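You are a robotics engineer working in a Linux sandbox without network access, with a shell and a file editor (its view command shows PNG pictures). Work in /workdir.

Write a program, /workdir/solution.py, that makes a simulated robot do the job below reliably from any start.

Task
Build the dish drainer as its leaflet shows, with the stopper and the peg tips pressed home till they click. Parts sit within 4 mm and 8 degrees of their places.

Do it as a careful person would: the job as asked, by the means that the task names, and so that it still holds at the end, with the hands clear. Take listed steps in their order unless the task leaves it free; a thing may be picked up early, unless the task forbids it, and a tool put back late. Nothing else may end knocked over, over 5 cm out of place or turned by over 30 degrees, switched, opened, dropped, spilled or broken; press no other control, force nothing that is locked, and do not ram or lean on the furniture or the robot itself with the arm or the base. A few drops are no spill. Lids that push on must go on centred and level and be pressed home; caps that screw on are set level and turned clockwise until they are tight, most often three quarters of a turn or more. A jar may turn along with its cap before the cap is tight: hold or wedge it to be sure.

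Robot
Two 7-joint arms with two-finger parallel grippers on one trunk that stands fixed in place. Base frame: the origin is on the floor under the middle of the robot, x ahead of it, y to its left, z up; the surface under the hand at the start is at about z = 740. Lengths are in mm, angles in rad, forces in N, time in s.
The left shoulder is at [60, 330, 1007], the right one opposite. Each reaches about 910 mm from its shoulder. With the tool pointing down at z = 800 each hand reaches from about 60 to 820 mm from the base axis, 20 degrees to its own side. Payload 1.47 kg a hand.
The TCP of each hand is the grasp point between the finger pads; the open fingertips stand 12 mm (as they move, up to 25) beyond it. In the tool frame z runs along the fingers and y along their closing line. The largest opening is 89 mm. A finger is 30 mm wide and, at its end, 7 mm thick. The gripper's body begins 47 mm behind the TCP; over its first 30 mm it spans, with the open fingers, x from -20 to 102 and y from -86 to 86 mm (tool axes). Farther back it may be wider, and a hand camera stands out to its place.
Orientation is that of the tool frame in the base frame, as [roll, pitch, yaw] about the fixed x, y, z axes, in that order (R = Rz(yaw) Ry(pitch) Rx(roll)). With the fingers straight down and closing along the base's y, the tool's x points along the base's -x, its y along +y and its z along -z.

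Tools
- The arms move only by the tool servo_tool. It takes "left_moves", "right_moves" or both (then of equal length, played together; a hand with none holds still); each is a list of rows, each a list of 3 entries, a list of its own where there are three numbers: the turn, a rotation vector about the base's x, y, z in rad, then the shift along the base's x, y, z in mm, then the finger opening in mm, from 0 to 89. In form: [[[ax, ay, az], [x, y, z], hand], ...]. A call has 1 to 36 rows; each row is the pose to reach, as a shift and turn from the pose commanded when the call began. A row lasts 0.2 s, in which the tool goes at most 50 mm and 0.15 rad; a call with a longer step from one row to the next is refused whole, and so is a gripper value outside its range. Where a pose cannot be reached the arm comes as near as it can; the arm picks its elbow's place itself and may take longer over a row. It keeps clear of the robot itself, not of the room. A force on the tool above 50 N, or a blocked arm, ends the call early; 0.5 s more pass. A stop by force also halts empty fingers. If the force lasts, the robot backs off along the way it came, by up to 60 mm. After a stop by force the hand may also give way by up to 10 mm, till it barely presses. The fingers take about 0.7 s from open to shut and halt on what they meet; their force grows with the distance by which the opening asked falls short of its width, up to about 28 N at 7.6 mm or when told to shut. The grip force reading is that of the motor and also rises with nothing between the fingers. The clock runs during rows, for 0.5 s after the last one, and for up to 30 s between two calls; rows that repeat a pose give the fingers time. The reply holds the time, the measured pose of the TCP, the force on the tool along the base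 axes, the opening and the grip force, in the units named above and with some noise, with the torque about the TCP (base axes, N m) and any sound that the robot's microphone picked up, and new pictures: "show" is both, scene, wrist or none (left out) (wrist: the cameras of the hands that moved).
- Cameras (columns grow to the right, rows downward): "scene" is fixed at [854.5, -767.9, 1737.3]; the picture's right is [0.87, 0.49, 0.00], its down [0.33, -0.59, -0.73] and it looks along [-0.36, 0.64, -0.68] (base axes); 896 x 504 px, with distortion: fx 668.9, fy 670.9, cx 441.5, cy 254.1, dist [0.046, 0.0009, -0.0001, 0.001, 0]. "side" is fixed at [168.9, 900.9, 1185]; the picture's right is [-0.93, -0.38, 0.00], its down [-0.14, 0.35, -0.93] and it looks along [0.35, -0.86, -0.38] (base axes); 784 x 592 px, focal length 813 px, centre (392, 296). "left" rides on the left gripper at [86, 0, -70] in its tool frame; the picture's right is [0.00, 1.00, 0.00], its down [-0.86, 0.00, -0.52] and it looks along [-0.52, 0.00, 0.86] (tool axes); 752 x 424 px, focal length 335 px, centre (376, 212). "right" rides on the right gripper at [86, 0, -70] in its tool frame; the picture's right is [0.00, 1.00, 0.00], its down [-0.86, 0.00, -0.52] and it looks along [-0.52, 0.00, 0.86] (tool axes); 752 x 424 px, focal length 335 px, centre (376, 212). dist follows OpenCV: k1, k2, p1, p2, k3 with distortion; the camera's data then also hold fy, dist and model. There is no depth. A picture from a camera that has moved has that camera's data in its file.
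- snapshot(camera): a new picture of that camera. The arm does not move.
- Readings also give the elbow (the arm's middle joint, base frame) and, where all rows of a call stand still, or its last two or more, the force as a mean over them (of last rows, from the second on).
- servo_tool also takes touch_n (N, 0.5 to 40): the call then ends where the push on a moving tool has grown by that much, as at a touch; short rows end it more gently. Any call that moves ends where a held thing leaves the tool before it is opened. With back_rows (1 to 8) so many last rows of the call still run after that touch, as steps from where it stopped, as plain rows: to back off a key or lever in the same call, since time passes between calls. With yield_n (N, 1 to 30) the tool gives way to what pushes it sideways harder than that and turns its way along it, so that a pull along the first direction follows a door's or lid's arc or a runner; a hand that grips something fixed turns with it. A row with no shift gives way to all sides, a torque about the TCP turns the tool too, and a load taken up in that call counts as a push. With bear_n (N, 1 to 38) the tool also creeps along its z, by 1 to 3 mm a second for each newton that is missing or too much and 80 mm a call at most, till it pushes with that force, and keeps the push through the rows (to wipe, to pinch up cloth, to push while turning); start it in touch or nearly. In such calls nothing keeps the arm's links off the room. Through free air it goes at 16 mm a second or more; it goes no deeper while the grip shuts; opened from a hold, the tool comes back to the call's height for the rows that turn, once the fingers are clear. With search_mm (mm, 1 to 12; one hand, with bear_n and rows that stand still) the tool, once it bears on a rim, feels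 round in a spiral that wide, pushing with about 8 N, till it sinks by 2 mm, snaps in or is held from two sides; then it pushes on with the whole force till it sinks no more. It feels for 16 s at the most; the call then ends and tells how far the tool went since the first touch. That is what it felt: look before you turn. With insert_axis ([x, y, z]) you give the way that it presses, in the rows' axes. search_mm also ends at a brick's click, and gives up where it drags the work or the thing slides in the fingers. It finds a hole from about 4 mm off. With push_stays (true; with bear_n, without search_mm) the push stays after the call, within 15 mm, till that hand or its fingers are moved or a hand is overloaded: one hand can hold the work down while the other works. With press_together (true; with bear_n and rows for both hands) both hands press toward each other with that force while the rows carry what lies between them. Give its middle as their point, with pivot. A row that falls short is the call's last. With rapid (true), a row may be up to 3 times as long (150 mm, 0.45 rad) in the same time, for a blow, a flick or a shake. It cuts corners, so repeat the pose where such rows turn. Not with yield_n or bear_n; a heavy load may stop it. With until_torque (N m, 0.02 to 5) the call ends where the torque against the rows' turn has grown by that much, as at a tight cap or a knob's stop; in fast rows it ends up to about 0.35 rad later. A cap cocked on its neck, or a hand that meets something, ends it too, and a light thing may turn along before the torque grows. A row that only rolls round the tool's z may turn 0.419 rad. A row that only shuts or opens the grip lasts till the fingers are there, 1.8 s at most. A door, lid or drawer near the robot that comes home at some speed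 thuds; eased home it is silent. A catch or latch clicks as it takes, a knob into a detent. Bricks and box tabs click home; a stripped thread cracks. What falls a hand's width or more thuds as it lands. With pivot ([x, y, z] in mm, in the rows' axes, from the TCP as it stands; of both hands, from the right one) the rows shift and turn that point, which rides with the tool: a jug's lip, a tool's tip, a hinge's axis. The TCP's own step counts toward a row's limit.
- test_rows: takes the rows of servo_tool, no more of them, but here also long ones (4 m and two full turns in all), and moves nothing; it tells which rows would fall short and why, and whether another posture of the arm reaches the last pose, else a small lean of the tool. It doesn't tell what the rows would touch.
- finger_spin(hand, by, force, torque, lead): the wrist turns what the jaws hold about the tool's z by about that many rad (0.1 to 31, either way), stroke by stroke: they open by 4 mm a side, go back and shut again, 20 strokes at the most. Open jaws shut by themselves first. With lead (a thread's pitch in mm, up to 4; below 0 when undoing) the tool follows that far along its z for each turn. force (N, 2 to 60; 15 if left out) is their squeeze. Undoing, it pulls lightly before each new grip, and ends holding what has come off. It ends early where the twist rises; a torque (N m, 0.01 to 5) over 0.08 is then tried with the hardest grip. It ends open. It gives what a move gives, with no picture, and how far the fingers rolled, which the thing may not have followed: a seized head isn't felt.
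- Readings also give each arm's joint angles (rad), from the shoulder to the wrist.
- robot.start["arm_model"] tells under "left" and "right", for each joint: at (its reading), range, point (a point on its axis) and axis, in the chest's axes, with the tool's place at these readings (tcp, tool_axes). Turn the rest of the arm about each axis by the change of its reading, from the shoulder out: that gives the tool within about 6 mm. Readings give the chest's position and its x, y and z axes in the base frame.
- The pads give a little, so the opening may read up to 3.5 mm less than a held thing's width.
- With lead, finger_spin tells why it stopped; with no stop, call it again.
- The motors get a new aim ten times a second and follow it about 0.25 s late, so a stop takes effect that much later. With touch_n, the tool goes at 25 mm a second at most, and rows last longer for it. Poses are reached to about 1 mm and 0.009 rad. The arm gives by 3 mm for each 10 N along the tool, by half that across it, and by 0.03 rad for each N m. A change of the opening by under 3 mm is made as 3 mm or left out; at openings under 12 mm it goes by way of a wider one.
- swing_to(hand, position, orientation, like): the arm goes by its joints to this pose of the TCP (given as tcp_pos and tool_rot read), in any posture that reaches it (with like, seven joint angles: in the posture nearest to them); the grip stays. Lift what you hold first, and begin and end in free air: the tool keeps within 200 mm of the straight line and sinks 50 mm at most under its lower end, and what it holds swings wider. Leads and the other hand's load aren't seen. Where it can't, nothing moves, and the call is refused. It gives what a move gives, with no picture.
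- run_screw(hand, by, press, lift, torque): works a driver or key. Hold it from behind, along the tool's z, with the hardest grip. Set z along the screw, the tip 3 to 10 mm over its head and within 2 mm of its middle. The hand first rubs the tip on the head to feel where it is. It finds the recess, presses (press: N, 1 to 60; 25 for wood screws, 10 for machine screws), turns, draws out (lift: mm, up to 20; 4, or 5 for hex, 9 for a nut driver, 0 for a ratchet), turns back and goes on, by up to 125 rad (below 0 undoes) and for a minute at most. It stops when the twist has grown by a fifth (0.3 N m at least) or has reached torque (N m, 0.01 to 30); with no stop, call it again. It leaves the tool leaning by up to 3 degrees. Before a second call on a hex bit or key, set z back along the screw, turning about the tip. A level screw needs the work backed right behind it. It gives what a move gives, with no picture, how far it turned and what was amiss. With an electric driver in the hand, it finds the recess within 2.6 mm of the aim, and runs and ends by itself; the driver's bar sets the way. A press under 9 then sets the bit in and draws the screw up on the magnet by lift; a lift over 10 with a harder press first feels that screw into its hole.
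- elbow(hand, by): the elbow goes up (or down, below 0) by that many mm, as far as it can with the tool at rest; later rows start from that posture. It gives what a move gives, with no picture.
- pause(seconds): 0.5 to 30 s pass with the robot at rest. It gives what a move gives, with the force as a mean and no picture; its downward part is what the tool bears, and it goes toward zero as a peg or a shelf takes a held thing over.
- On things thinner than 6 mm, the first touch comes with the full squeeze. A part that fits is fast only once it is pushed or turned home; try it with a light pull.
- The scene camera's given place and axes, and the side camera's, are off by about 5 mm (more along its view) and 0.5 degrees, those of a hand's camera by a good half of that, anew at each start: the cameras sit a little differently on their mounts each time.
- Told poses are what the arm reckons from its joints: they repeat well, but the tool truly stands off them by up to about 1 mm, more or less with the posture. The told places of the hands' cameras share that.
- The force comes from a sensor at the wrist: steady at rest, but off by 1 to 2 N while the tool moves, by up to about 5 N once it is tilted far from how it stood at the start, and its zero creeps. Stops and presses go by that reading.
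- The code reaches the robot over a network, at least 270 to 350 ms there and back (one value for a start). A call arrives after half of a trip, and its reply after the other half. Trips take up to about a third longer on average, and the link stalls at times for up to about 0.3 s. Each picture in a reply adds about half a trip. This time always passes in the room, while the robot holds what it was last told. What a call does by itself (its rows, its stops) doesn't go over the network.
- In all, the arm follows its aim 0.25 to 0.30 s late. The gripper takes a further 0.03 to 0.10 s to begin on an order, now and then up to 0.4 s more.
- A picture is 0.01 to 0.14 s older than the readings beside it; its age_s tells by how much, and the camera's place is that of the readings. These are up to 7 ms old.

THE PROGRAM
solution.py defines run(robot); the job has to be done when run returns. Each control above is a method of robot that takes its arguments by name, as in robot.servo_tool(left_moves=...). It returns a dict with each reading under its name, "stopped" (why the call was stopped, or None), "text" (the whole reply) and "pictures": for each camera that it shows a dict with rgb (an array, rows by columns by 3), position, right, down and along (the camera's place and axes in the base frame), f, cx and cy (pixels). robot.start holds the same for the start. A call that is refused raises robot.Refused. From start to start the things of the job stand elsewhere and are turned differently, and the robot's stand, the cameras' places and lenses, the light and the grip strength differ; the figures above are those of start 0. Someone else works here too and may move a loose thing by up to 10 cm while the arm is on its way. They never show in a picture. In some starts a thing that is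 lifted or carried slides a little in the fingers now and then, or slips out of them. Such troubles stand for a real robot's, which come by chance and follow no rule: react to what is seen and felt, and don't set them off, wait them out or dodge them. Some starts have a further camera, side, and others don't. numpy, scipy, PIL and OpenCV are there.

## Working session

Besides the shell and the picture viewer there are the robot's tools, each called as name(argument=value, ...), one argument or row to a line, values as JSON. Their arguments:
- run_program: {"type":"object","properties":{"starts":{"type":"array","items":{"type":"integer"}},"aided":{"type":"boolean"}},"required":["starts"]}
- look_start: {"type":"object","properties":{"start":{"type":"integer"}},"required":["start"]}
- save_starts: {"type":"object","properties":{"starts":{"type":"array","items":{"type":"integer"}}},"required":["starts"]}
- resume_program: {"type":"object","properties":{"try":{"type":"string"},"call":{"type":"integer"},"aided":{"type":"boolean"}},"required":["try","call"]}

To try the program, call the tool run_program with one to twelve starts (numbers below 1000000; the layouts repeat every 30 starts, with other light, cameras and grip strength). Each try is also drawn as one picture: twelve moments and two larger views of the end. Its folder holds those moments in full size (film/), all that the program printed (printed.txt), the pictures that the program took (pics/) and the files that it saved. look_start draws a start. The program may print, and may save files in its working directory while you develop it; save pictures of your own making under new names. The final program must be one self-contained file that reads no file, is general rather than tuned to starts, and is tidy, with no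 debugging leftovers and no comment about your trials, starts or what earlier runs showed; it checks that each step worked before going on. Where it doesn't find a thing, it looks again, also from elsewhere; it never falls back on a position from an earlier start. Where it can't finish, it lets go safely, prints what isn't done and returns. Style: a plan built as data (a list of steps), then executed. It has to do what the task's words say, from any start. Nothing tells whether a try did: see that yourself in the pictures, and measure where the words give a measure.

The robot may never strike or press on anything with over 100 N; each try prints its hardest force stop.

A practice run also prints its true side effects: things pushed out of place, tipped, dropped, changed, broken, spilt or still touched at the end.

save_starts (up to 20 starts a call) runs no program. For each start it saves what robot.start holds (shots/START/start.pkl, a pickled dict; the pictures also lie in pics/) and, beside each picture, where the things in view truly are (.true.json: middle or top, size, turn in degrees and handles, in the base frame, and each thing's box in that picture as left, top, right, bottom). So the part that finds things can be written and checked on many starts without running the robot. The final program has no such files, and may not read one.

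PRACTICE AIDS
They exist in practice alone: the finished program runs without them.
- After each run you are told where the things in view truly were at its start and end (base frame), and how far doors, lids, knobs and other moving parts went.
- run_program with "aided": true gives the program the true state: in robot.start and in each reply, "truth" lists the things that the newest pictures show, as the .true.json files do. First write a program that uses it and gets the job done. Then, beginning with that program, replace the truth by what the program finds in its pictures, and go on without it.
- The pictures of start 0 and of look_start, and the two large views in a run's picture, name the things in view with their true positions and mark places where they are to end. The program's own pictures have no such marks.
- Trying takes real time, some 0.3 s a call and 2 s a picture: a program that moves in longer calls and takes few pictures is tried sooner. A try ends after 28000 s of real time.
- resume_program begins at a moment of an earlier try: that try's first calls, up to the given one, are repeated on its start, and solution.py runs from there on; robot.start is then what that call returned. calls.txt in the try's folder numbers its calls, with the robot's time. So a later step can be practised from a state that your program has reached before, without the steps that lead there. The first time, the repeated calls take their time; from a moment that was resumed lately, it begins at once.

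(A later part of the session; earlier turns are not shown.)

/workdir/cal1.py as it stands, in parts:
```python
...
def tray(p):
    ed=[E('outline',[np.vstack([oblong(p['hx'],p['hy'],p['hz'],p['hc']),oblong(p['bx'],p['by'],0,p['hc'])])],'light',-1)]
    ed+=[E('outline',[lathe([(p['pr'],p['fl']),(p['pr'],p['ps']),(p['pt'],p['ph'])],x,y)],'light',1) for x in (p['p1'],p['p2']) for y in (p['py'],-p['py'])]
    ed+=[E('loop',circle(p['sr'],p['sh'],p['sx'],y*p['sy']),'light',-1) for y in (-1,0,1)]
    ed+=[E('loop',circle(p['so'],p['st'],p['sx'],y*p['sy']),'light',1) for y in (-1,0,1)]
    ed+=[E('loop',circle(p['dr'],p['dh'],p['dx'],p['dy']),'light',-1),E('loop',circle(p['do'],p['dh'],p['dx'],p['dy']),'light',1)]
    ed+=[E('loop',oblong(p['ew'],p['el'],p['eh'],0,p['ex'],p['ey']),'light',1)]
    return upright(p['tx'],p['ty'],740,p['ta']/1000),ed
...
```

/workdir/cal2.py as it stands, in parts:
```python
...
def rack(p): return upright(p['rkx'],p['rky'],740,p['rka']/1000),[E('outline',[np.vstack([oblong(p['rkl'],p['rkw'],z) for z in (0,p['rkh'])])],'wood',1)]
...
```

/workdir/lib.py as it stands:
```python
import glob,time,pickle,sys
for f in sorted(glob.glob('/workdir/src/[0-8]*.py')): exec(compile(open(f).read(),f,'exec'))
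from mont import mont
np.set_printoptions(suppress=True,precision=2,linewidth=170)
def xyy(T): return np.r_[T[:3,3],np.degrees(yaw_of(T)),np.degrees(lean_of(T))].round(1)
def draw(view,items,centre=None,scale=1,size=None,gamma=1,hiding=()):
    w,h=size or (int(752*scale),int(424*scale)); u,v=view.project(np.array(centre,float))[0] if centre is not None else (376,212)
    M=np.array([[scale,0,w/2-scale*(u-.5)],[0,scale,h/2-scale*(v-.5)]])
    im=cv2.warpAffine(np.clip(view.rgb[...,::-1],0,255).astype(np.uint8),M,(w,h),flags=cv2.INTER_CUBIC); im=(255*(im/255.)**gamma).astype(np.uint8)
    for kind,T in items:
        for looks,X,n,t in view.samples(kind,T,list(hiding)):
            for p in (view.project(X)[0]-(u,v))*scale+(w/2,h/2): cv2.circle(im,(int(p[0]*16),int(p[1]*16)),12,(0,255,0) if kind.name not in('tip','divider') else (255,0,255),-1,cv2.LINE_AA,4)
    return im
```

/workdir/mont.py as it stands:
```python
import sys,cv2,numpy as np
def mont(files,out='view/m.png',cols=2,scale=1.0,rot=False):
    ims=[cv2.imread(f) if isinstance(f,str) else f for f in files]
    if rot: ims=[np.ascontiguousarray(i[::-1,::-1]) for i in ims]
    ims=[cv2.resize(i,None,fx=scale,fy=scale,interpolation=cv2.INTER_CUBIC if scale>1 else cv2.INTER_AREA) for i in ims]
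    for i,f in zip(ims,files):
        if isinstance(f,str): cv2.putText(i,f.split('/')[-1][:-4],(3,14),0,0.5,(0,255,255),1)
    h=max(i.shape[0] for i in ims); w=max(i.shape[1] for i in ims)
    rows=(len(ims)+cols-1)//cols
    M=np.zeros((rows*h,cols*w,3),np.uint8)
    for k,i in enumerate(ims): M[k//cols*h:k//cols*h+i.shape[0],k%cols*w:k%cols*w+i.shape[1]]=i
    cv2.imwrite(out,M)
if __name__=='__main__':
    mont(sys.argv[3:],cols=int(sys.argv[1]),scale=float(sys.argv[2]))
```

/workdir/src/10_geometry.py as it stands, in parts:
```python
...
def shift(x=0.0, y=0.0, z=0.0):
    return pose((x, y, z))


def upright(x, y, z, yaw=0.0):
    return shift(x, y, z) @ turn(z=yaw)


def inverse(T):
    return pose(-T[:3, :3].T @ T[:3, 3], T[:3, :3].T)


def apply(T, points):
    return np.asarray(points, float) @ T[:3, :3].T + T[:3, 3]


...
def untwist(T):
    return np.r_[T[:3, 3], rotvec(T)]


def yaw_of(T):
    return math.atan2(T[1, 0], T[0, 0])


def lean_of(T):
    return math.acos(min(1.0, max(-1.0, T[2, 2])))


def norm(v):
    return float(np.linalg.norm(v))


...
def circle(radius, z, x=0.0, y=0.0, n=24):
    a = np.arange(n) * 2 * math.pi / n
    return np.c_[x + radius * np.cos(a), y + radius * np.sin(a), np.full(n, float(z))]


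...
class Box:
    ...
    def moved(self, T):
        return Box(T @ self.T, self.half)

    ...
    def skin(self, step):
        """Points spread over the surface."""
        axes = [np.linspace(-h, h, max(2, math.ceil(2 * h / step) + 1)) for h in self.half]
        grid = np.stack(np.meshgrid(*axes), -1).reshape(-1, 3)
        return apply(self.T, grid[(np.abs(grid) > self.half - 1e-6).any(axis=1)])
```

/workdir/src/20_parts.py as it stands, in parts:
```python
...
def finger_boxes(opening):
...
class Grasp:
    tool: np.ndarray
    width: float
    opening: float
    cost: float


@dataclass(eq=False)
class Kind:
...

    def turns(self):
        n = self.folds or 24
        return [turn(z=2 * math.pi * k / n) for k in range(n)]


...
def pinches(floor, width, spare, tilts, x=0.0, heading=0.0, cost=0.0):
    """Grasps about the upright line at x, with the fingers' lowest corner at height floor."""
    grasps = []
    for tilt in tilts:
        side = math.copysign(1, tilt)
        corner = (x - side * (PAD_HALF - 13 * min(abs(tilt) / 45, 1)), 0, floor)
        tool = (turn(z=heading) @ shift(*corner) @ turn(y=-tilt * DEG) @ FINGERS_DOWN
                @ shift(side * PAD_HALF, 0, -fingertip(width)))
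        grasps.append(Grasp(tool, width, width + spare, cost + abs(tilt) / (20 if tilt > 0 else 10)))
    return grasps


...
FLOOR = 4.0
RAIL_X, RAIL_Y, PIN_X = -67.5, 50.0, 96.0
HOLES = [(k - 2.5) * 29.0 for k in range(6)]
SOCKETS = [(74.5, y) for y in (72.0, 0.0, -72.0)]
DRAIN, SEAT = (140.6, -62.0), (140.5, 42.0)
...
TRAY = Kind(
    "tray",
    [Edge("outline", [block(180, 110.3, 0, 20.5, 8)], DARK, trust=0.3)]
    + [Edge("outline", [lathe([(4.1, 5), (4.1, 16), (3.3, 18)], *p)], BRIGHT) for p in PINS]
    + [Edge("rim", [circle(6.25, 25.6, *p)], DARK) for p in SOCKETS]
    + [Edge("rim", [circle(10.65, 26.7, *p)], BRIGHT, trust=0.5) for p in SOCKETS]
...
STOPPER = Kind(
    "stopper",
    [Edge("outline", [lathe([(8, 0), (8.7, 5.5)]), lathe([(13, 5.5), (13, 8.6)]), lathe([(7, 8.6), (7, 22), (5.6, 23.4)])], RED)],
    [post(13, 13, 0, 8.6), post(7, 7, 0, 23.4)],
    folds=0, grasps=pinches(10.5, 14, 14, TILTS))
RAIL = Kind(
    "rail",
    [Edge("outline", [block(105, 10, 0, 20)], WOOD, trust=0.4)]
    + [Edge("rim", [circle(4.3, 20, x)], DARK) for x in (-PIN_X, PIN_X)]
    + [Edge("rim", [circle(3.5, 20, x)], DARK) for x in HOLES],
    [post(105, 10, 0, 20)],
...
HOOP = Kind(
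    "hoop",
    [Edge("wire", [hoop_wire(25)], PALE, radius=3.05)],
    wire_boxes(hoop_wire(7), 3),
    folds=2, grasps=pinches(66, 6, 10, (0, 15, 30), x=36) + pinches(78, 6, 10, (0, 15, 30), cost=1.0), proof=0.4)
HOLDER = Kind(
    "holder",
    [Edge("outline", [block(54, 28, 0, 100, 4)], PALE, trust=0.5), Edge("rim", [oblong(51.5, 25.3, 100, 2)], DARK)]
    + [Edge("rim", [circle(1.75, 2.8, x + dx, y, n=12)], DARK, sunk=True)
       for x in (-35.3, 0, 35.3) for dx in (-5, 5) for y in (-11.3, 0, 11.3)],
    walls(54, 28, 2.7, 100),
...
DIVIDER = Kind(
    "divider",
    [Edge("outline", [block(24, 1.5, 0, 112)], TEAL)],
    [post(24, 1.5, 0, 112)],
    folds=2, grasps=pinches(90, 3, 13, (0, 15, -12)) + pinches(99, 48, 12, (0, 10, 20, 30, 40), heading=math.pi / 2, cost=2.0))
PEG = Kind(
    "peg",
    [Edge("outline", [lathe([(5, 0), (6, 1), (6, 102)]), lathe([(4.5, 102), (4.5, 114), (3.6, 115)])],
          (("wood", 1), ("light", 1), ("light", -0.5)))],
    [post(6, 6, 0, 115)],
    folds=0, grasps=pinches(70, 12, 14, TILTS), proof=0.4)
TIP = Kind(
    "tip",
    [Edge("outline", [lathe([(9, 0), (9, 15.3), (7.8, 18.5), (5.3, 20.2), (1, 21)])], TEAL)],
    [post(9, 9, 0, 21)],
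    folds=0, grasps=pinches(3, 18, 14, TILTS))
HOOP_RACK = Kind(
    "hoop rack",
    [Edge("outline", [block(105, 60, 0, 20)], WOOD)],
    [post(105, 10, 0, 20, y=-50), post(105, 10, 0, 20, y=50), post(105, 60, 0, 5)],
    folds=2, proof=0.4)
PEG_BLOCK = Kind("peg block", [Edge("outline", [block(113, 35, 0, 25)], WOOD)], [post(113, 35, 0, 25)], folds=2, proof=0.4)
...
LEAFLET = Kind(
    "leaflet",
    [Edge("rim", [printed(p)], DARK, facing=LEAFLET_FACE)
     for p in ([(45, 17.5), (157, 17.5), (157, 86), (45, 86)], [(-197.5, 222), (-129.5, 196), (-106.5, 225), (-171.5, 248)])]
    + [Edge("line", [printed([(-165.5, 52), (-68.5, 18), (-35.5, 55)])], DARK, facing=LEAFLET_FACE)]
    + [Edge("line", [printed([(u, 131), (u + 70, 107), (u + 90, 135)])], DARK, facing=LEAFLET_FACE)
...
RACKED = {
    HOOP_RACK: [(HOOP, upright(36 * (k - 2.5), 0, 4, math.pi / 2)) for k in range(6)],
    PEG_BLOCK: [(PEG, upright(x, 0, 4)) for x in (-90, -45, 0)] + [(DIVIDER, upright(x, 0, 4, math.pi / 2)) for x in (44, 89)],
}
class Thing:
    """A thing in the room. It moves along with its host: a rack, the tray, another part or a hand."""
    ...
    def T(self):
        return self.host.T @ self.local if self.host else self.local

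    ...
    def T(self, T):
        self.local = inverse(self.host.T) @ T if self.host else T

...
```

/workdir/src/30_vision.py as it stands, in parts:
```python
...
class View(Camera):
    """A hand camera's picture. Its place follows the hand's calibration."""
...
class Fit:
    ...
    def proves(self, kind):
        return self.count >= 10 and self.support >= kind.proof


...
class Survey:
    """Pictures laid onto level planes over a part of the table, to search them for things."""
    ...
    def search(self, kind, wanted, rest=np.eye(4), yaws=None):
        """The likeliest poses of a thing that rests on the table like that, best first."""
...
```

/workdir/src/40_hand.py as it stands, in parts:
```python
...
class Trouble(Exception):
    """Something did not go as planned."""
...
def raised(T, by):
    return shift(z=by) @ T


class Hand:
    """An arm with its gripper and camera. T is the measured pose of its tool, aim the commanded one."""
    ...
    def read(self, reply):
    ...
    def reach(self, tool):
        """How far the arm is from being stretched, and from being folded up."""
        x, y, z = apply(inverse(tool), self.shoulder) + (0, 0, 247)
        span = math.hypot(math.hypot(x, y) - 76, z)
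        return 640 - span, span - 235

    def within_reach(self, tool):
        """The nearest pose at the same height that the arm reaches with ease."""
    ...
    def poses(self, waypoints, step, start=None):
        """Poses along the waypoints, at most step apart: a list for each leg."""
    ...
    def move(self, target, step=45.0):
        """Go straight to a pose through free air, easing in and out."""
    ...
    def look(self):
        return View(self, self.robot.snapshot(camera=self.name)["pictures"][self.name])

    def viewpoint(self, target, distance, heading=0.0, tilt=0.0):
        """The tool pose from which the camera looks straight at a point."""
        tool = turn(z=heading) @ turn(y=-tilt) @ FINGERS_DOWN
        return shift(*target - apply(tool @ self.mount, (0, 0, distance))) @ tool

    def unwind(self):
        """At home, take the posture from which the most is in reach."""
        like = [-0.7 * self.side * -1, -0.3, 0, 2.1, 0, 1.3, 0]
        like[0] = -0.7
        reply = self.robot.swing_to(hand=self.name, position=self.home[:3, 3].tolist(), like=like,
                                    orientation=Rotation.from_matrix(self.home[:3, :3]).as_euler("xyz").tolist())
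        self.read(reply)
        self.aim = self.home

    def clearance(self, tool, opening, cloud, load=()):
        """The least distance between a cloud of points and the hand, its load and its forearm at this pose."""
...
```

View /workdir/view/m.png

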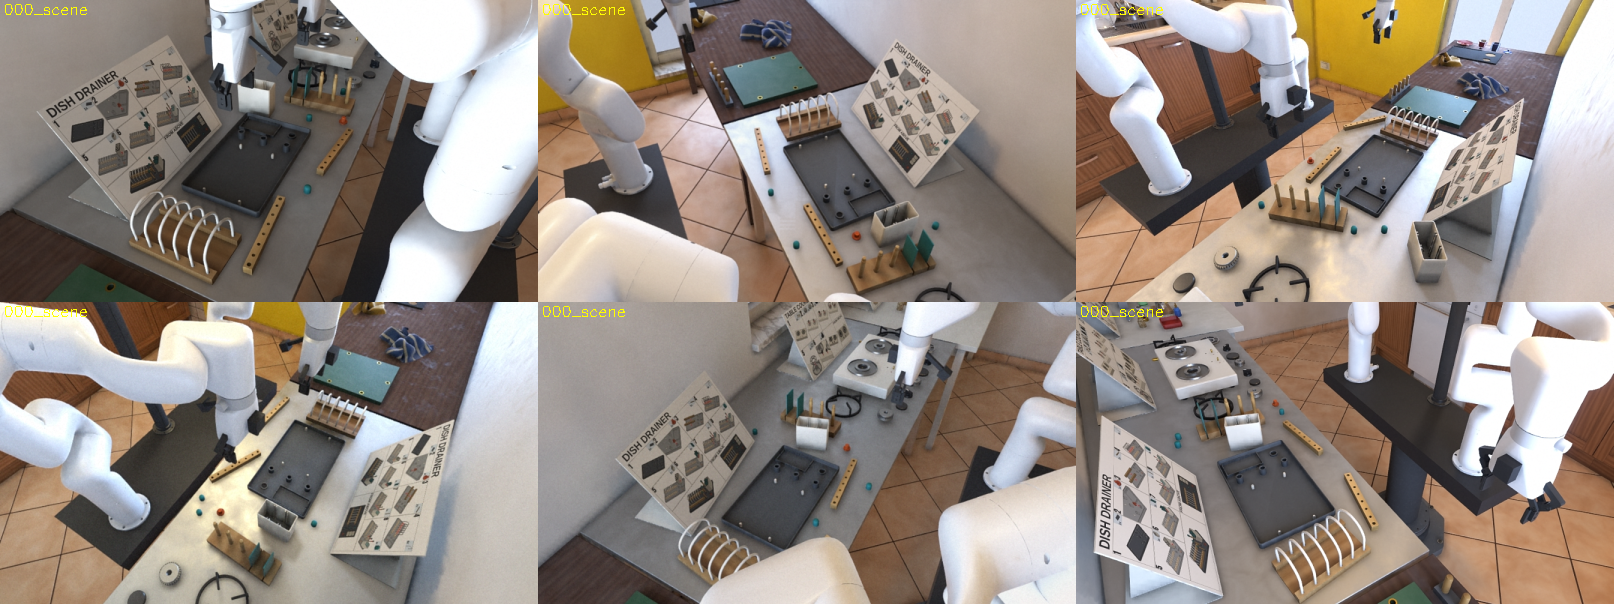

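```bash
cd /workdir; python3 - <<'E'
import re
s=open('src/40_hand.py').read()
s=s.replace('''        like = [-0.7 * self.side * -1, -0.3, 0, 2.1, 0, 1.3, 0]
        like[0] = -0.7
        reply = self.robot.swing_to(hand=self.name, position=self.home[:3, 3].tolist(), like=like,
''','''        reply = self.robot.swing_to(hand=self.name, position=self.home[:3, 3].tolist(), like=[-0.7, -0.3, 0, 2.15, 0, 1.25, 0],
''')
open('src/40_hand.py','w').write(s)
s=open('src/20_parts.py').read()
s=s.replace('''    def turns(self):
        n = self.folds or 24''','''    def __post_init__(self):
        self.skin = np.vstack([box.skin(8) for box in self.solids])
        self.height = self.skin[:, 2].max()

    def turns(self):
        n = self.folds or 24''')
s=s.replace('''    opening: float
    cost: float
''','''    opening: float
    floor: float
    cost: float
''')
s=s.replace("Grasp(tool, width, width + spare, cost +","Grasp(tool, width, width + spare, floor, cost +")
open('src/20_parts.py','w').write(s)
E
cat > src/50_plan.py <<'E'
# ---------------------------------------------------------------- the plan

@dataclass(eq=False)
class Step:
    """Put a part at its place on the tray. It meets its seat entry above that; on lists the steps it rests on."""
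    words: str
    kind: Kind
    place: np.ndarray
    entry: float
    on: tuple = ()
    press: float = 12.0
    clicks: bool = False


STOPPER_STEP = Step("stopper in the drain", STOPPER, upright(*DRAIN, 4.7), 5.5, press=30, clicks=True)
RAIL_STEPS = tuple(Step(f"rail {k + 1} on its pins", RAIL, upright(RAIL_X, y, FLOOR), 15) for k, y in enumerate((RAIL_Y, -RAIL_Y)))
HOOP_STEPS = tuple(Step(f"hoop {k + 1} in the rails", HOOP, upright(RAIL_X + x, 0, 6, math.pi / 2), 18, RAIL_STEPS)
                   for k, x in enumerate(HOLES))
HOLDER_STEP = Step("cutlery holder in its seat", HOLDER, upright(*SEAT, FLOOR, math.pi / 2), 9.5)
DIVIDER_STEPS = tuple(Step(f"divider {k + 1} in the holder", DIVIDER, HOLDER_STEP.place @ upright(x, 0, 3, math.pi / 2), 97, (HOLDER_STEP,))
                      for k, x in enumerate((18, -18)))
PEG_STEPS = tuple(Step(f"peg {k + 1} in its socket", PEG, upright(*p, FLOOR), 23) for k, p in enumerate(SOCKETS))
TIP_STEPS = tuple(Step(f"tip {k + 1} on its peg", TIP, peg.place @ shift(z=102), 13, (peg,), press=30, clicks=True)
                  for k, peg in enumerate(PEG_STEPS))

PLAN = [STOPPER_STEP, *RAIL_STEPS, *HOOP_STEPS, HOLDER_STEP, *DIVIDER_STEPS, *PEG_STEPS, *TIP_STEPS]


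E
cat > src/60_room.py <<'E'
# ---------------------------------------------------------------- what stands where, and the ways between

WORK_AREA = (170, -540), (970, 570)
STOCK = [(RAIL, 2), (HOLDER, 1), (HOOP_RACK, 1), (PEG_BLOCK, 1), (STOPPER, 1), (TIP, 3)]


def doubt(across, height=0.3, lean=0.0, yaw=0.0):
    """The doubt about a standing thing's pose, from mm and degrees."""
    return np.array([across, across, height, lean * DEG, lean * DEG, yaw * DEG])


def level(T):
    """The pose stood upright."""
    return upright(*T[:3, 3], yaw_of(T))


@dataclass
class Handling:
    """How a part gets to its place: pick and place are its turns about its own axis at either end."""
    hand: Hand
    grasp: Grasp
    pick: np.ndarray
    place: np.ndarray
    cost: float


class Room:
    def __init__(self):
        self.things, self.shunned = [], []

    def boxes(self, *without):
        return [box for thing in self.things if thing not in without for box in thing.boxes()]

    def cloud(self, *without):
        return np.vstack([apply(thing.T, thing.kind.skin) for thing in self.things if thing not in without])

    def all(self, kind):
        return [thing for thing in self.things if thing.kind is kind]

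    def is_vacant(self, kind, T, *without):
        points = apply(T, kind.skin[::1 + len(kind.skin) // 400])
        return all(box.distance(points).min() > -1.5 for box in self.boxes(*without))

    def refresh(self, thing, views, sigma, frame=None):
        """Measure a thing anew. Tells whether it is about where it was."""
        sigma = sigma * (1, 1, 1, 1, 1, bool(thing.kind.folds) or frame is not None)
        found = fit(thing.kind, thing.T, views, sigma, frame, self.boxes(thing))
        if found.proves(thing.kind):
            thing.T = found.T
        return found.proves(thing.kind)

    def spot(self, kind, wanted, survey, yaws=None):
        """Add up to so many things of a kind that the survey shows."""
        sigma, hiding = doubt(3, yaw=2 if kind.folds else 0), self.boxes()
        fits = [fit(kind, T, survey.views, sigma, hiding=hiding) for _, T in survey.search(kind, wanted + 5, yaws=yaws)]
        for found in sorted(fits, key=lambda f: -f.support * f.count / (f.count + 20)):
            if wanted and found.proves(kind) and self.is_vacant(kind, found.T) and self.add(kind, found.T, survey.views):
                wanted -= 1

    def add(self, kind, T, views):
        """Add a thing; a rack only if its parts are seen in it."""
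        thing = Thing(kind, T)
        if kind in RACKED:
            def fullness(T):
                return np.mean([fit(k, T @ local, views, doubt(1, lean=1), hiding=[b.moved(T) for b in kind.solids]).support
                                for k, local in RACKED[kind]])

            score, thing.T = max(((fullness(T @ half), T @ half) for half in kind.turns()), key=lambda pair: pair[0])
            if score < 0.3:
                return False
        self.things += [thing] + [Thing(k, thing.T @ local, thing) for k, local in RACKED.get(kind, ())]
        return True

    def strain(self, hand, tool, lift):
        """What it costs the arm to be at this pose and to rise from it."""
        (far, near), (far_up, near_up) = hand.reach(tool), hand.reach(raised(tool, lift))
        ease, spin = min(far, near, far_up, near_up), abs(hand.spin(tool))
        if ease < 0 or spin > 130 * DEG:
            return math.inf
        shunned = sum(5 for other, T in self.shunned if other is hand and norm(untwist(inverse(T) @ tool) / (40, 40, 40, .5, .5, .5)) < 1)
        return (spin / 1.3) ** 2 + max(0, 40 - ease) / 15 + max(0, -hand.reach(raised(tool, lift + 90))[0]) / 30 + shunned

    def best_turn(self, hand, kind, grasp, T, lift, cloud, limit):
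        """The cheapest of a thing's like poses for this grasp, and its cost."""
        best = limit, None
        options = [(self.strain(hand, level(T) @ half @ grasp.tool, lift), half) for half in kind.turns()]
        for cost, half in sorted(options, key=lambda option: option[0]):
            if cost >= best[0]:
                break
            tool = level(T) @ half @ grasp.tool
            gap = min(hand.clearance(raised(tool, up), grasp.opening, cloud) for up in (0, lift / 2, lift))
            if gap > 1 and cost + 12 / min(gap, 12) - 1 < best[0]:
                best = cost + 12 / min(gap, 12) - 1, half
        return best

    def handling(self, hands, thing, goal, entry):
        """The cheapest way to take a thing and put it at its goal."""
        best, kind, cloud = Handling(None, None, None, None, 40.0), thing.kind, self.cloud(thing)
        for grasp in sorted(kind.grasps, key=lambda g: g.cost):
            for hand in hands:
                cost, pick = self.best_turn(hand, kind, grasp, thing.T, lift_of(kind, grasp), cloud, best.cost - grasp.cost)
                if pick is not None:
                    more, place = self.best_turn(hand, kind, grasp, goal, max(entry + 25, lift_of(kind, grasp)), cloud,
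                                                 best.cost - grasp.cost - cost)
                    if place is not None:
                        best = Handling(hand, grasp, pick, place, grasp.cost + cost + more)
        if best.hand is None:
            raise Trouble(f"no grasp of the {kind.name} is in reach and clear")
        return best

    def route(self, hand, start, target, opening, load=None, held=None):
        """Waypoints from start to target, up, across and down, as low as is safe. load is held at that pose in the tool."""
        cloud = self.cloud(load)
        boxes = [box.moved(held) for box in load.kind.solids] if load else []
        lowest = np.vstack([box.skin(300) for box in boxes + finger_boxes(opening)])

        def free(start, way, least):
            return all(min(hand.reach(T)) >= -3 and hand.clearance(T, opening, cloud, boxes) >= least
                       for leg in hand.poses(way, 20, start) for T in leg)

        def climb(T, height):
            least = min(10, hand.clearance(T, opening, cloud, boxes) - 1.5)
            for aside in [np.zeros(3), *circle(40, 0, n=8), *circle(90, 0, n=8)]:
                low = shift(*aside) @ T
                way = [low, hand.within_reach(raised(low, height - T[2, 3]))]
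                if free(T, way, least) and hand.clearance(way[1], opening, cloud, boxes) >= 20:
                    return way
            return None

        base = max(max(T[2, 3], T[2, 3] + TABLE_Z + 60 - apply(T, lowest)[:, 2].min()) for T in (start, target))
        for height in base + np.arange(0, 260, 25):
            up, down = climb(start, height), climb(target, height)
            for pull in (0, 80, 160, -80) if up and down else ():
                middle = shift(x=-pull) @ hand.poses([down[1]], 1e4, up[1])[0][0]
                middle = hand.poses([down[1]], 5, up[1])[0]
                across = [shift(x=-pull) @ middle[len(middle) // 2], down[1]] if pull else [down[1]]
                if free(up[1], across, 20):
                    way = [start] + up + across + [down[0], target]
                    return [b for a, b in zip(way, way[1:]) if not np.allclose(a, b, atol=1e-3)]
        raise Trouble(f"there is no free way for the {hand.name} hand")


def lift_of(kind, grasp):
    """How far the hand rises to clear a thing, or to draw it out of its rack."""
    return max(kind.height - grasp.floor + 10, 34)


E
sed -i '/middle = shift(x=-pull) @ hand.poses/d' src/60_room.py
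cat > src/70_job.py <<'E'
# ---------------------------------------------------------------- the job

class Job:
    def __init__(self, robot):
        self.hands = [Hand(robot, "left", 1), Hand(robot, "right", -1)]
        self.room, self.tray, self.placed = Room(), None, {}

    def load(self, hand):
        return next((thing for thing in self.room.things if thing.host is hand), None)

    def travel(self, hand, target):
        for other in self.hands:
            if other is not hand and norm(other.T[:3, 3] - other.home[:3, 3]) > 20:
                self.follow(other, other.home)
                other.unwind()
        self.follow(hand, target)

    def follow(self, hand, target):
        load = self.load(hand)
        way = self.room.route(hand, hand.aim, target, hand.opening, load, load and load.local) if self.tray else [target]
        for waypoint in way:
            hand.move(waypoint)

    def look_at(self, hand, point, distance, heading=0.0, tilt=0.0):
        self.travel(hand, hand.within_reach(hand.viewpoint(point, distance, heading * DEG, tilt * DEG)))
        return hand.look()

    def survey(self):
        room, views = self.room, []
        for hand in self.hands:
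            hand.asked = 14.0
            hand.move(hand.home)
            hand.unwind()
        for hand in self.hands:
            for x, distance, tilt in ((410, 400, 31), (700, 430, 51)):
                views.append(self.look_at(hand, (x, 20 + 240 * hand.side, TABLE_Z), distance, 0, tilt))
        room.spot(TRAY, 1, Survey(views, *WORK_AREA), np.arange(-125, -55, 1.0) * DEG)
        self.tray = room.all(TRAY)[0]
        for hand in self.hands[::-1]:
            views += self.calibrate(hand)
        behind = apply(self.tray.T, (0, 200, 0))[:2]
        room.spot(LEAFLET, 1, Survey(views, behind - (130, 230), behind + (260, 230)), yaw_of(self.tray.T) + np.arange(-30, 30, 1.0) * DEG)
        survey = Survey(views, *WORK_AREA)
        for kind, wanted in STOCK:
            room.spot(kind, wanted, survey)
        self.views = views

    def calibrate(self, hand):
        middle = self.tray.T[:3, 3]
        bearing = math.degrees(math.atan2(middle[1] - hand.shoulder[1], middle[0] - hand.shoulder[0]))
        views = [self.look_at(hand, middle, distance, bearing + spin, tilt)
                 for distance, spin, tilt in ((310, 95, 0), (300, 30, 25), (330, -20, 55), (310, -95, 0))]
        self.tray.T = fit(TRAY, self.tray.T, views, doubt(5, 1, 0.1, 1), mount_sigma=(3, 3, 3, 0.006, 0.006, 0.006)).T
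        return views


def run(robot):
    job = Job(robot)
    job.survey()
E
cat > debug_tail.py <<'E'


# ---- debugging tail
import pickle, time, traceback
np.set_printoptions(suppress=True, precision=2, linewidth=200)
def xyy(T): return np.r_[T[:3,3],np.degrees(yaw_of(T)),np.degrees(lean_of(T))].round(1)
LOG=[]; STATE={}
class Logged:
    def __init__(self, robot): self.r=robot; self.start=robot.start; self.Refused=robot.Refused; self.n=0
    def __getattr__(self, name):
        f=getattr(self.r,name)
        def call(**k):
            self.n+=1; STATE['n']=self.n
            r=f(**k); LOG.append((name,k,{a:({c:{x:y for x,y in p.items() if x!='rgb'} for c,p in b.items()} if a=='pictures' else b) for a,b in r.items()}))
            if r.get('truth'): STATE['truth']=r['truth']
            if r.get('stopped'): print('      #%d stop: %s'%(self.n,r['stopped'][:110]))
            for l in r['text'].split('\n'):
                if l.startswith(('sound','heard')) or 'click' in l or 'thud' in l: print('      #%d %s'%(self.n,l[:200]))
            return r
        return call
_fit=fit
def fit(kind,T,views,sigma,frame=None,hiding=(),mount_sigma=None):
    f=_fit(kind,T,views,sigma,frame,hiding,mount_sigma)
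    if len(views)<4 or mount_sigma is not None:
        d=untwist(inverse(T)@f.T)
        print('    #%d fit %-9s %s d=%s %s sup %.2f n %d'%(STATE['n'],kind.name,xyy(f.T),d[:3].round(1),np.degrees(d[3:]).round(1),f.support,f.count))
        FITS.append((STATE['n'],kind.name,T,f.T,f.support,f.count,np.array(sigma),frame,[(b.T,b.half) for b in hiding],[(v.n,v.hand.name,v.tool,v.opening,v.hand.mount) for v in views]))
    return f
FITS=[]
_vi=View.__init__
def _view_init(self,hand,picture):
    _vi(self,hand,picture); self.n=STATE['n']; self.opening=hand.opening; VIEWS.append((self.n,hand.name,hand.T,hand.opening,hand.mount))
View.__init__=_view_init
VIEWS=[]
_ji=Job.__init__
def _job_init(self,robot):
    _ji(self,robot); STATE['job']=self; STATE['mount0']=[h.mount for h in self.hands]
Job.__init__=_job_init
_sv=Job.survey
def _survey(self):
    try: _sv(self)
    finally:
        for t in self.room.things:
            if t.host is None: print('  found',t.kind.name,xyy(t.T))
        for h,m in zip(self.hands,STATE['mount0']): print('  mount',untwist(inverse(m)@h.mount)*(1,1,1,1e3,1e3,1e3))
        STATE['things']=[(t.kind.name,t.T) for t in self.room.things]; STATE['mounts']=[h.mount for h in self.hands]
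Job.survey=_survey
_run=run
def run(robot):
    t=time.process_time()
    try: _run(Logged(robot))
    except Exception: print(traceback.format_exc())
    finally:
        print('cpu',round(time.process_time()-t,1),'calls',STATE.get('n'))
        pickle.dump(dict(log=LOG,fits=FITS,views=VIEWS,things=STATE.get('things'),mounts=STATE.get('mounts'),start={k:v for k,v in robot.start.items() if k!='pictures'}),open('log.pkl','wb'))
E
cat > build.sh <<'E'
#!/bin/bash
cd /workdir; cat src/[0-8]*.py > solution.py
if [ "$1" != final ]; then cat debug_tail.py >> solution.py; fi
if [ -n "$2" ]; then cat $2 >> solution.py; fi
python3 -c "import solution" && wc -l solution.py
E
chmod +x build.sh; ./build.sh
```

```text
1127 solution.py
```

run_program(
  starts=[0,25],
)

```text
start 0: the program ran to its end; ended at 116 s after 44 calls; force stops 0; side effects: none; picture: runs/007_start0/film.png
truly, at the start (base frame, mm): bamboo rail middle [284.0, 254.0, 750.0], turned -93.0 degrees; bamboo rail middle [276.0, -55.0, 750.0], turned -104.0 degrees; plate hoop middle [405.0, 379.0, 794.0], turned 4.0 degrees; plate hoop middle [441.0, 381.0, 794.0], turned 4.0 degrees; plate hoop middle [477.0, 384.0, 794.0], turned 4.0 degrees; plate hoop middle [513.0, 387.0, 794.0], turned 4.0 degrees; plate hoop middle [549.0, 389.0, 794.0], turned 4.0 degrees; plate hoop middle [585.0, 392.0, 794.0], turned 4.0 degrees; glass peg middle [485.0, -259.0, 801.0], turned 93.0 degrees; glass peg middle [440.0, -261.0, 801.0], turned 93.0 degrees; glass peg middle [395.0, -264.0, 801.0], turned 93.0 degrees; cream cutlery holder middle [502.0, -124.0, 790.0], turned -109.0 degrees; divider middle [529.0, -257.0, 800.0], turned -87.0 degrees; divider middle [574.0, -255.0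, 800.0], turned -87.0 degrees; peg tip middle [358.0, -327.0, 750.0], turned -158.0 degrees; peg tip middle [360.0, -154.0, 750.0], turned -176.0 degrees
truly, at the end (base frame, mm): bamboo rail middle [284.0, 254.0, 750.0], turned -93.0 degrees; bamboo rail middle [276.0, -55.0, 750.0], turned -104.0 degrees; plate hoop middle [405.0, 379.0, 794.0], turned 4.0 degrees; plate hoop middle [441.0, 381.0, 794.0], turned 4.0 degrees; plate hoop middle [477.0, 384.0, 794.0], turned 4.0 degrees; plate hoop middle [513.0, 387.0, 794.0], turned 4.0 degrees; plate hoop middle [549.0, 389.0, 794.0], turned 4.0 degrees; plate hoop middle [585.0, 392.0, 794.0], turned 4.0 degrees; glass peg middle [485.0, -259.0, 801.0], turned 93.0 degrees; glass peg middle [440.0, -261.0, 801.0], turned 93.0 degrees; glass peg middle [395.0, -264.0, 801.0], turned 93.0 degrees; cream cutlery holder middle [502.0, -124.0, 790.0], turned -109.0 degrees; divider middle [529.0, -257.0, 800.0], turned -87.0 degrees; divider middle [574.0, -255.0, 800.0], turned -87.0 degrees; peg tip middle [358.0, -327.0, 750.0], turned -158.0 degrees; peg tip middle [360.0, -154.0, 750.0], turned -176.0 degrees
    #29 fit tray      [452.1 114.7 739.9 -90.2   0. ] d=[ 2.1  3.1 -0.4] [-0.  -0.  -0.1] sup 0.86 n 1689
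    #44 fit tray      [451.9 114.8 740.1 -90.2   0. ] d=[-0.1 -0.2  0.2] [ 0.  0. -0.] sup 0.90 n 1864
  found tray [451.9 114.8 740.1 -90.2   0. ]
  found leaflet [652.8  94.7 739.4 -95.1   0. ]
  found rail [274.9 -54.3 739.8  76.1   0. ]
  found rail [284.  254.8 739.9  87.    0. ]
  found holder [ 500.9 -123.2  740.4  160.5    0. ]
  found hoop rack [ 494.1  385.6  740.1 -175.9    0. ]
  found tip [ 358.6 -153.8  740.    -0.     0. ]
  found tip [ 358.5 -154.   740.     0.     0. ]
  found tip [ 398.  -125.9  740.2   -0.     0. ]
  mount [ 1.13 -1.91  0.67  2.97  2.87  0.65]
  mount [ 1.03  1.18 -0.85 -1.63  2.03  3.79]
cpu 19.8 calls 44

start 25: the program ran to its end; ended at 113 s after 43 calls; force stops 0; side effects: none; picture: runs/007_start25/film.png
truly, at the start (base frame, mm): bamboo rail middle [475.0, 247.0, 750.0], turned -100.0 degrees; bamboo rail middle [505.0, -66.0, 750.0], turned -84.0 degrees; plate hoop middle [588.0, 360.0, 794.0], turned -7.0 degrees; plate hoop middle [624.0, 356.0, 794.0], turned -7.0 degrees; plate hoop middle [659.0, 351.0, 794.0], turned -7.0 degrees; plate hoop middle [695.0, 347.0, 794.0], turned -7.0 degrees; plate hoop middle [731.0, 342.0, 794.0], turned -7.0 degrees; plate hoop middle [767.0, 338.0, 794.0], turned -7.0 degrees; glass peg middle [743.0, -283.0, 801.0], turned 91.0 degrees; glass peg middle [698.0, -284.0, 801.0], turned 91.0 degrees; glass peg middle [653.0, -284.0, 801.0], turned 91.0 degrees; cream cutlery holder middle [684.0, -186.0, 790.0], turned -71.0 degrees; divider middle [787.0, -283.0, 800.0], turned -89.0 degrees; divider middle [832.0, -282.0, 800.0], turned -89.0 degrees; peg tip middle [896.0, -133.0, 750.0], turned -41.0 degrees; peg tip middle [515.0, 114.0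, 750.0], turned 94.0 degrees
truly, at the end (base frame, mm): bamboo rail middle [475.0, 247.0, 750.0], turned -100.0 degrees; bamboo rail middle [505.0, -66.0, 750.0], turned -84.0 degrees; plate hoop middle [588.0, 360.0, 794.0], turned -7.0 degrees; plate hoop middle [624.0, 356.0, 794.0], turned -7.0 degrees; plate hoop middle [659.0, 351.0, 794.0], turned -7.0 degrees; plate hoop middle [695.0, 347.0, 794.0], turned -7.0 degrees; plate hoop middle [731.0, 342.0, 794.0], turned -7.0 degrees; plate hoop middle [767.0, 338.0, 794.0], turned -7.0 degrees; glass peg middle [743.0, -283.0, 801.0], turned 91.0 degrees; glass peg middle [698.0, -284.0, 801.0], turned 91.0 degrees; glass peg middle [653.0, -284.0, 801.0], turned 91.0 degrees; cream cutlery holder middle [684.0, -186.0, 790.0], turned -71.0 degrees; divider middle [787.0, -283.0, 800.0], turned -89.0 degrees; divider middle [832.0, -282.0, 800.0], turned -89.0 degrees; peg tip middle [896.0, -133.0, 750.0], turned -41.0 degrees; peg tip middle [515.0, 114.0, 750.0], turned 94.0 degrees
    #28 fit tray      [652.1  65.2 740.7 -89.9   0. ] d=[0.2 3.5 0.2] [-0.  -0.  -0.2] sup 0.80 n 1686
    #43 fit tray      [651.5  64.9 739.8 -90.    0. ] d=[ 0.3 -0.6 -0.9] [ 0.  -0.  -0.2] sup 0.92 n 1909
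  found tray [651.5  64.9 739.8 -90.    0. ]
  found leaflet [833.3 114.6 739.4 -81.2   0. ]
  found rail [474.8 247.3 740.1  79.7   0. ]
  found rail [504.3 -65.8 740.   95.6   0. ]
  found holder [ 684.  -184.9  740.6   19.1    0. ]
  found hoop rack [675.  349.8 740.2  -6.9   0. ]
  found peg block [ 745.3 -283.8  739.9    0.8    0. ]
  found stopper [ 563.5 -218.2  740.4    0.     0. ]
  found tip [429.5 -90.2 740.   -0.    0. ]
  found tip [429.4 -90.5 739.9   0.    0. ]
  found tip [514.5 114.6 740.1  -0.    0. ]
  mount [ 2.08 -2.36  2.44  1.78 -1.69  4.59]
  mount [-1.53  0.52 -5.53 -2.62  8.56 -5.25]
cpu 21.4 calls 43
```

```bash
cd /workdir; cat >> lib.py <<'E'
class Hh: pass
class Run:
    def __init__(s,d):
        if not d.startswith('runs'): d=sorted(glob.glob('/workdir/runs/'+d))[-1]
        s.d=d; s.__dict__.update(pickle.load(open(d+'/log.pkl','rb')))
        s.hands={n:Hh() for n in('left','right')}
        for k,(n,h) in enumerate(s.hands.items()): h.name=n; h.mount=s.mounts[k] if s.mounts else None
        s.by={v[0]:v for v in s.views}
    def view(s,n):
        _,name,T,op,m=s.by[n]; h=s.hands[name]; h.T=T; h.opening=op
        p=dict(s.log[n-1][2]['pictures'][name]); p['rgb']=cv2.imread('%s/pics/%03d_%s.png'%(s.d,n,name))[...,::-1]
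        v=View(h,p); v.n=n; return v
    def survey_views(s): return [s.view(v[0]) for v in s.views[:12]]
KINDS={k.name:k for k in (TRAY,STOPPER,RAIL,HOOP,HOLDER,DIVIDER,PEG,TIP,HOOP_RACK,PEG_BLOCK,LEAFLET)}
E
ls runs/007_start0/pics | grep png | tr '\n' ' '; python3 - <<'E'
from lib import *
r=Run('007_start0'); vs=r.survey_views()
mont([draw(v,[(KINDS[n],T) for n,T in r.things])[::-1,::-1].copy() for v in vs],cols=3,scale=0.85)
E
```

```text
000_left.png 000_right.png 000_scene.png 000_side.png 013_left.png 015_left.png 021_right.png 023_right.png 029_right.png 033_right.png 037_right.png 041_right.png 049_left.png 053_left.png 057_left.png 061_left.png [ WARN:0@0.284] global loadsave.cpp:275 findDecoder imread_('/workdir/runs/007_start0/pics/008_left.png'): can't open/read file: check file path/integrity
Traceback (most recent call last):
  File "<stdin>", line 2, in <module>
  File "/workdir/lib.py", line 26, in survey_views
    def survey_views(s): return [s.view(v[0]) for v in s.views[:12]]
                                 ~~~~~~^^^^^^
  File "/workdir/lib.py", line 24, in view
    p=dict(s.log[n-1][2]['pictures'][name]); p['rgb']=cv2.imread('%s/pics/%03d_%s.png'%(s.d,n,name))[...,::-1]
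                                                      ~~~~~~~~~~~~~~~~~~~~~~~~~~~~~~~~~~~~~~~~~~~~~~^^^^^^^^^^
TypeError: 'NoneType' object is not subscriptable
```

View /workdir/view/m.png

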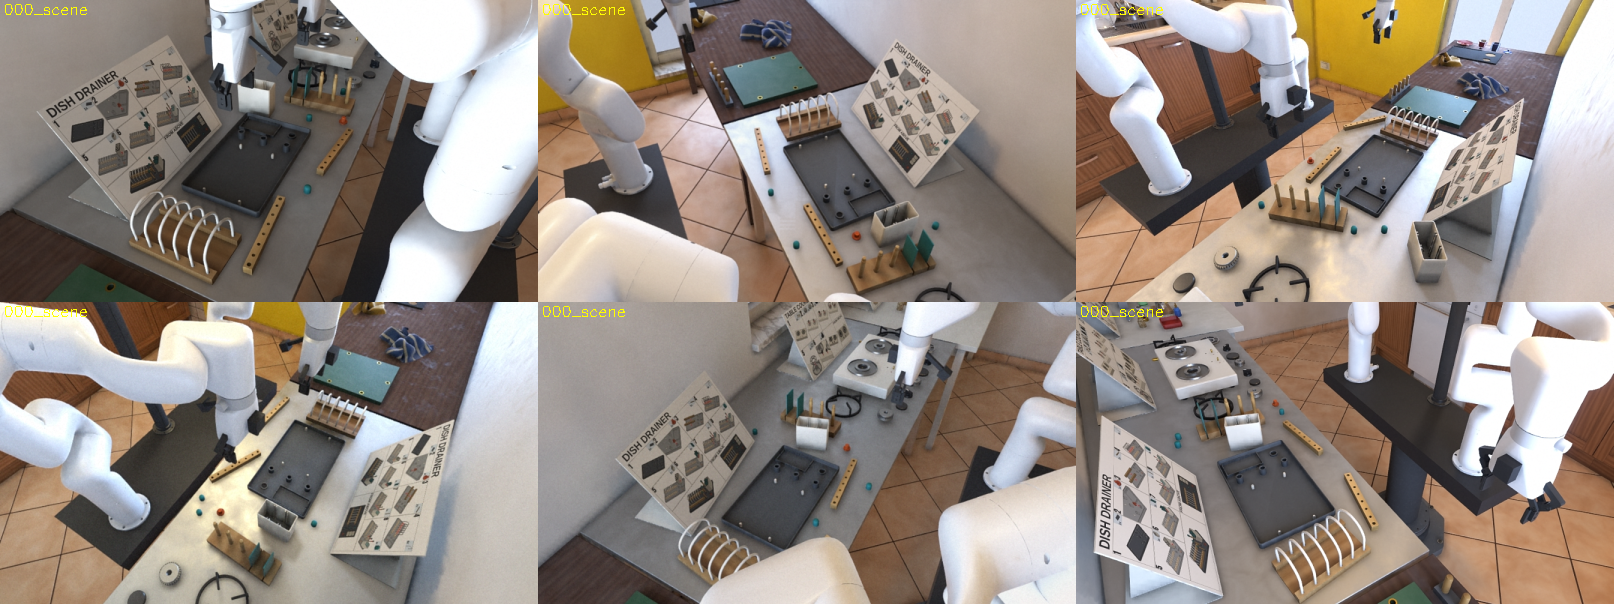

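```bash
cd /workdir; cat runs/007_start0/calls.txt | tr '\n' ';'; cat runs/007_start0/pics/013_left.json; python3 - <<'E'
from lib import *
r=Run('007_start0')
print([v[0] for v in r.views])
print(r.log[7][2]['text'])
E
```

```text
1 5.2 s servo_tool;2 10.4 s servo_tool;3 14.7 s swing_to;4 20.0 s servo_tool;5 25.3 s servo_tool;6 26.9 s swing_to;7 30.7 s servo_tool;8 31.0 s snapshot;9 33.5 s servo_tool;10 33.8 s snapshot;11 38.7 s servo_tool;12 39.9 s swing_to;13 43.8 s servo_tool;14 44.1 s snapshot;15 46.7 s servo_tool;16 47.0 s snapshot;17 54.1 s servo_tool;18 58.9 s servo_tool;19 60.8 s servo_tool;20 61.1 s snapshot;21 62.5 s servo_tool;22 67.0 s servo_tool;23 67.3 s snapshot;24 71.6 s servo_tool;25 72.8 s servo_tool;26 73.2 s snapshot;27 74.6 s servo_tool;28 80.7 s servo_tool;29 81.0 s snapshot;30 83.0 s servo_tool;31 88.5 s servo_tool;32 90.0 s swing_to;33 93.9 s servo_tool;34 95.6 s servo_tool;35 95.9 s snapshot;36 97.3 s servo_tool;37 101.8 s servo_tool;38 102.1 s snapshot;39 106.6 s servo_tool;40 107.8 s servo_tool;41 108.1 s snapshot;42 109.6 s servo_tool;43 115.7 s servo_tool;44 116.0 s snapshot;{"position": [417.2, 259.7, 1140.6], "right": [-0.0031, -1.0, 0.0024], "down": [-1.0, 0.0031, 0.007], "along": [-0.007, -0.0024, -1.0], "f": 334.9, "cx": 376.0, "cy": 212.0, "age_s": 0.034}[8, 10, 14, 16, 20, 23, 26, 29, 35, 38, 41, 44]
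taken
```

```bash
cd /workdir; python3 - <<'E'
s=open('lib.py').read()
s=s.replace("        s.by={v[0]:v for v in s.views}","        s.by={v[0]:v for v in s.views}\n        files=sorted((f for f in glob.glob(d+'/pics/*.png') if '/000_' not in f and ('left' in f or 'right' in f)),key=lambda f:int(f.split('/')[-1].split('_')[0]))[-len(s.views):]; s.files={v[0]:f for v,f in zip(s.views,files)}")
s=s.replace("cv2.imread('%s/pics/%03d_%s.png'%(s.d,n,name))","cv2.imread(s.files[n])")
open('lib.py','w').write(s)
E
python3 - <<'E'
from lib import *
r=Run('007_start0'); vs=r.survey_views()
mont([draw(v,[(KINDS[n],T) for n,T in r.things])[::-1,::-1].copy() for v in vs],cols=3,scale=0.85)
E
```

```text
(no output)
```

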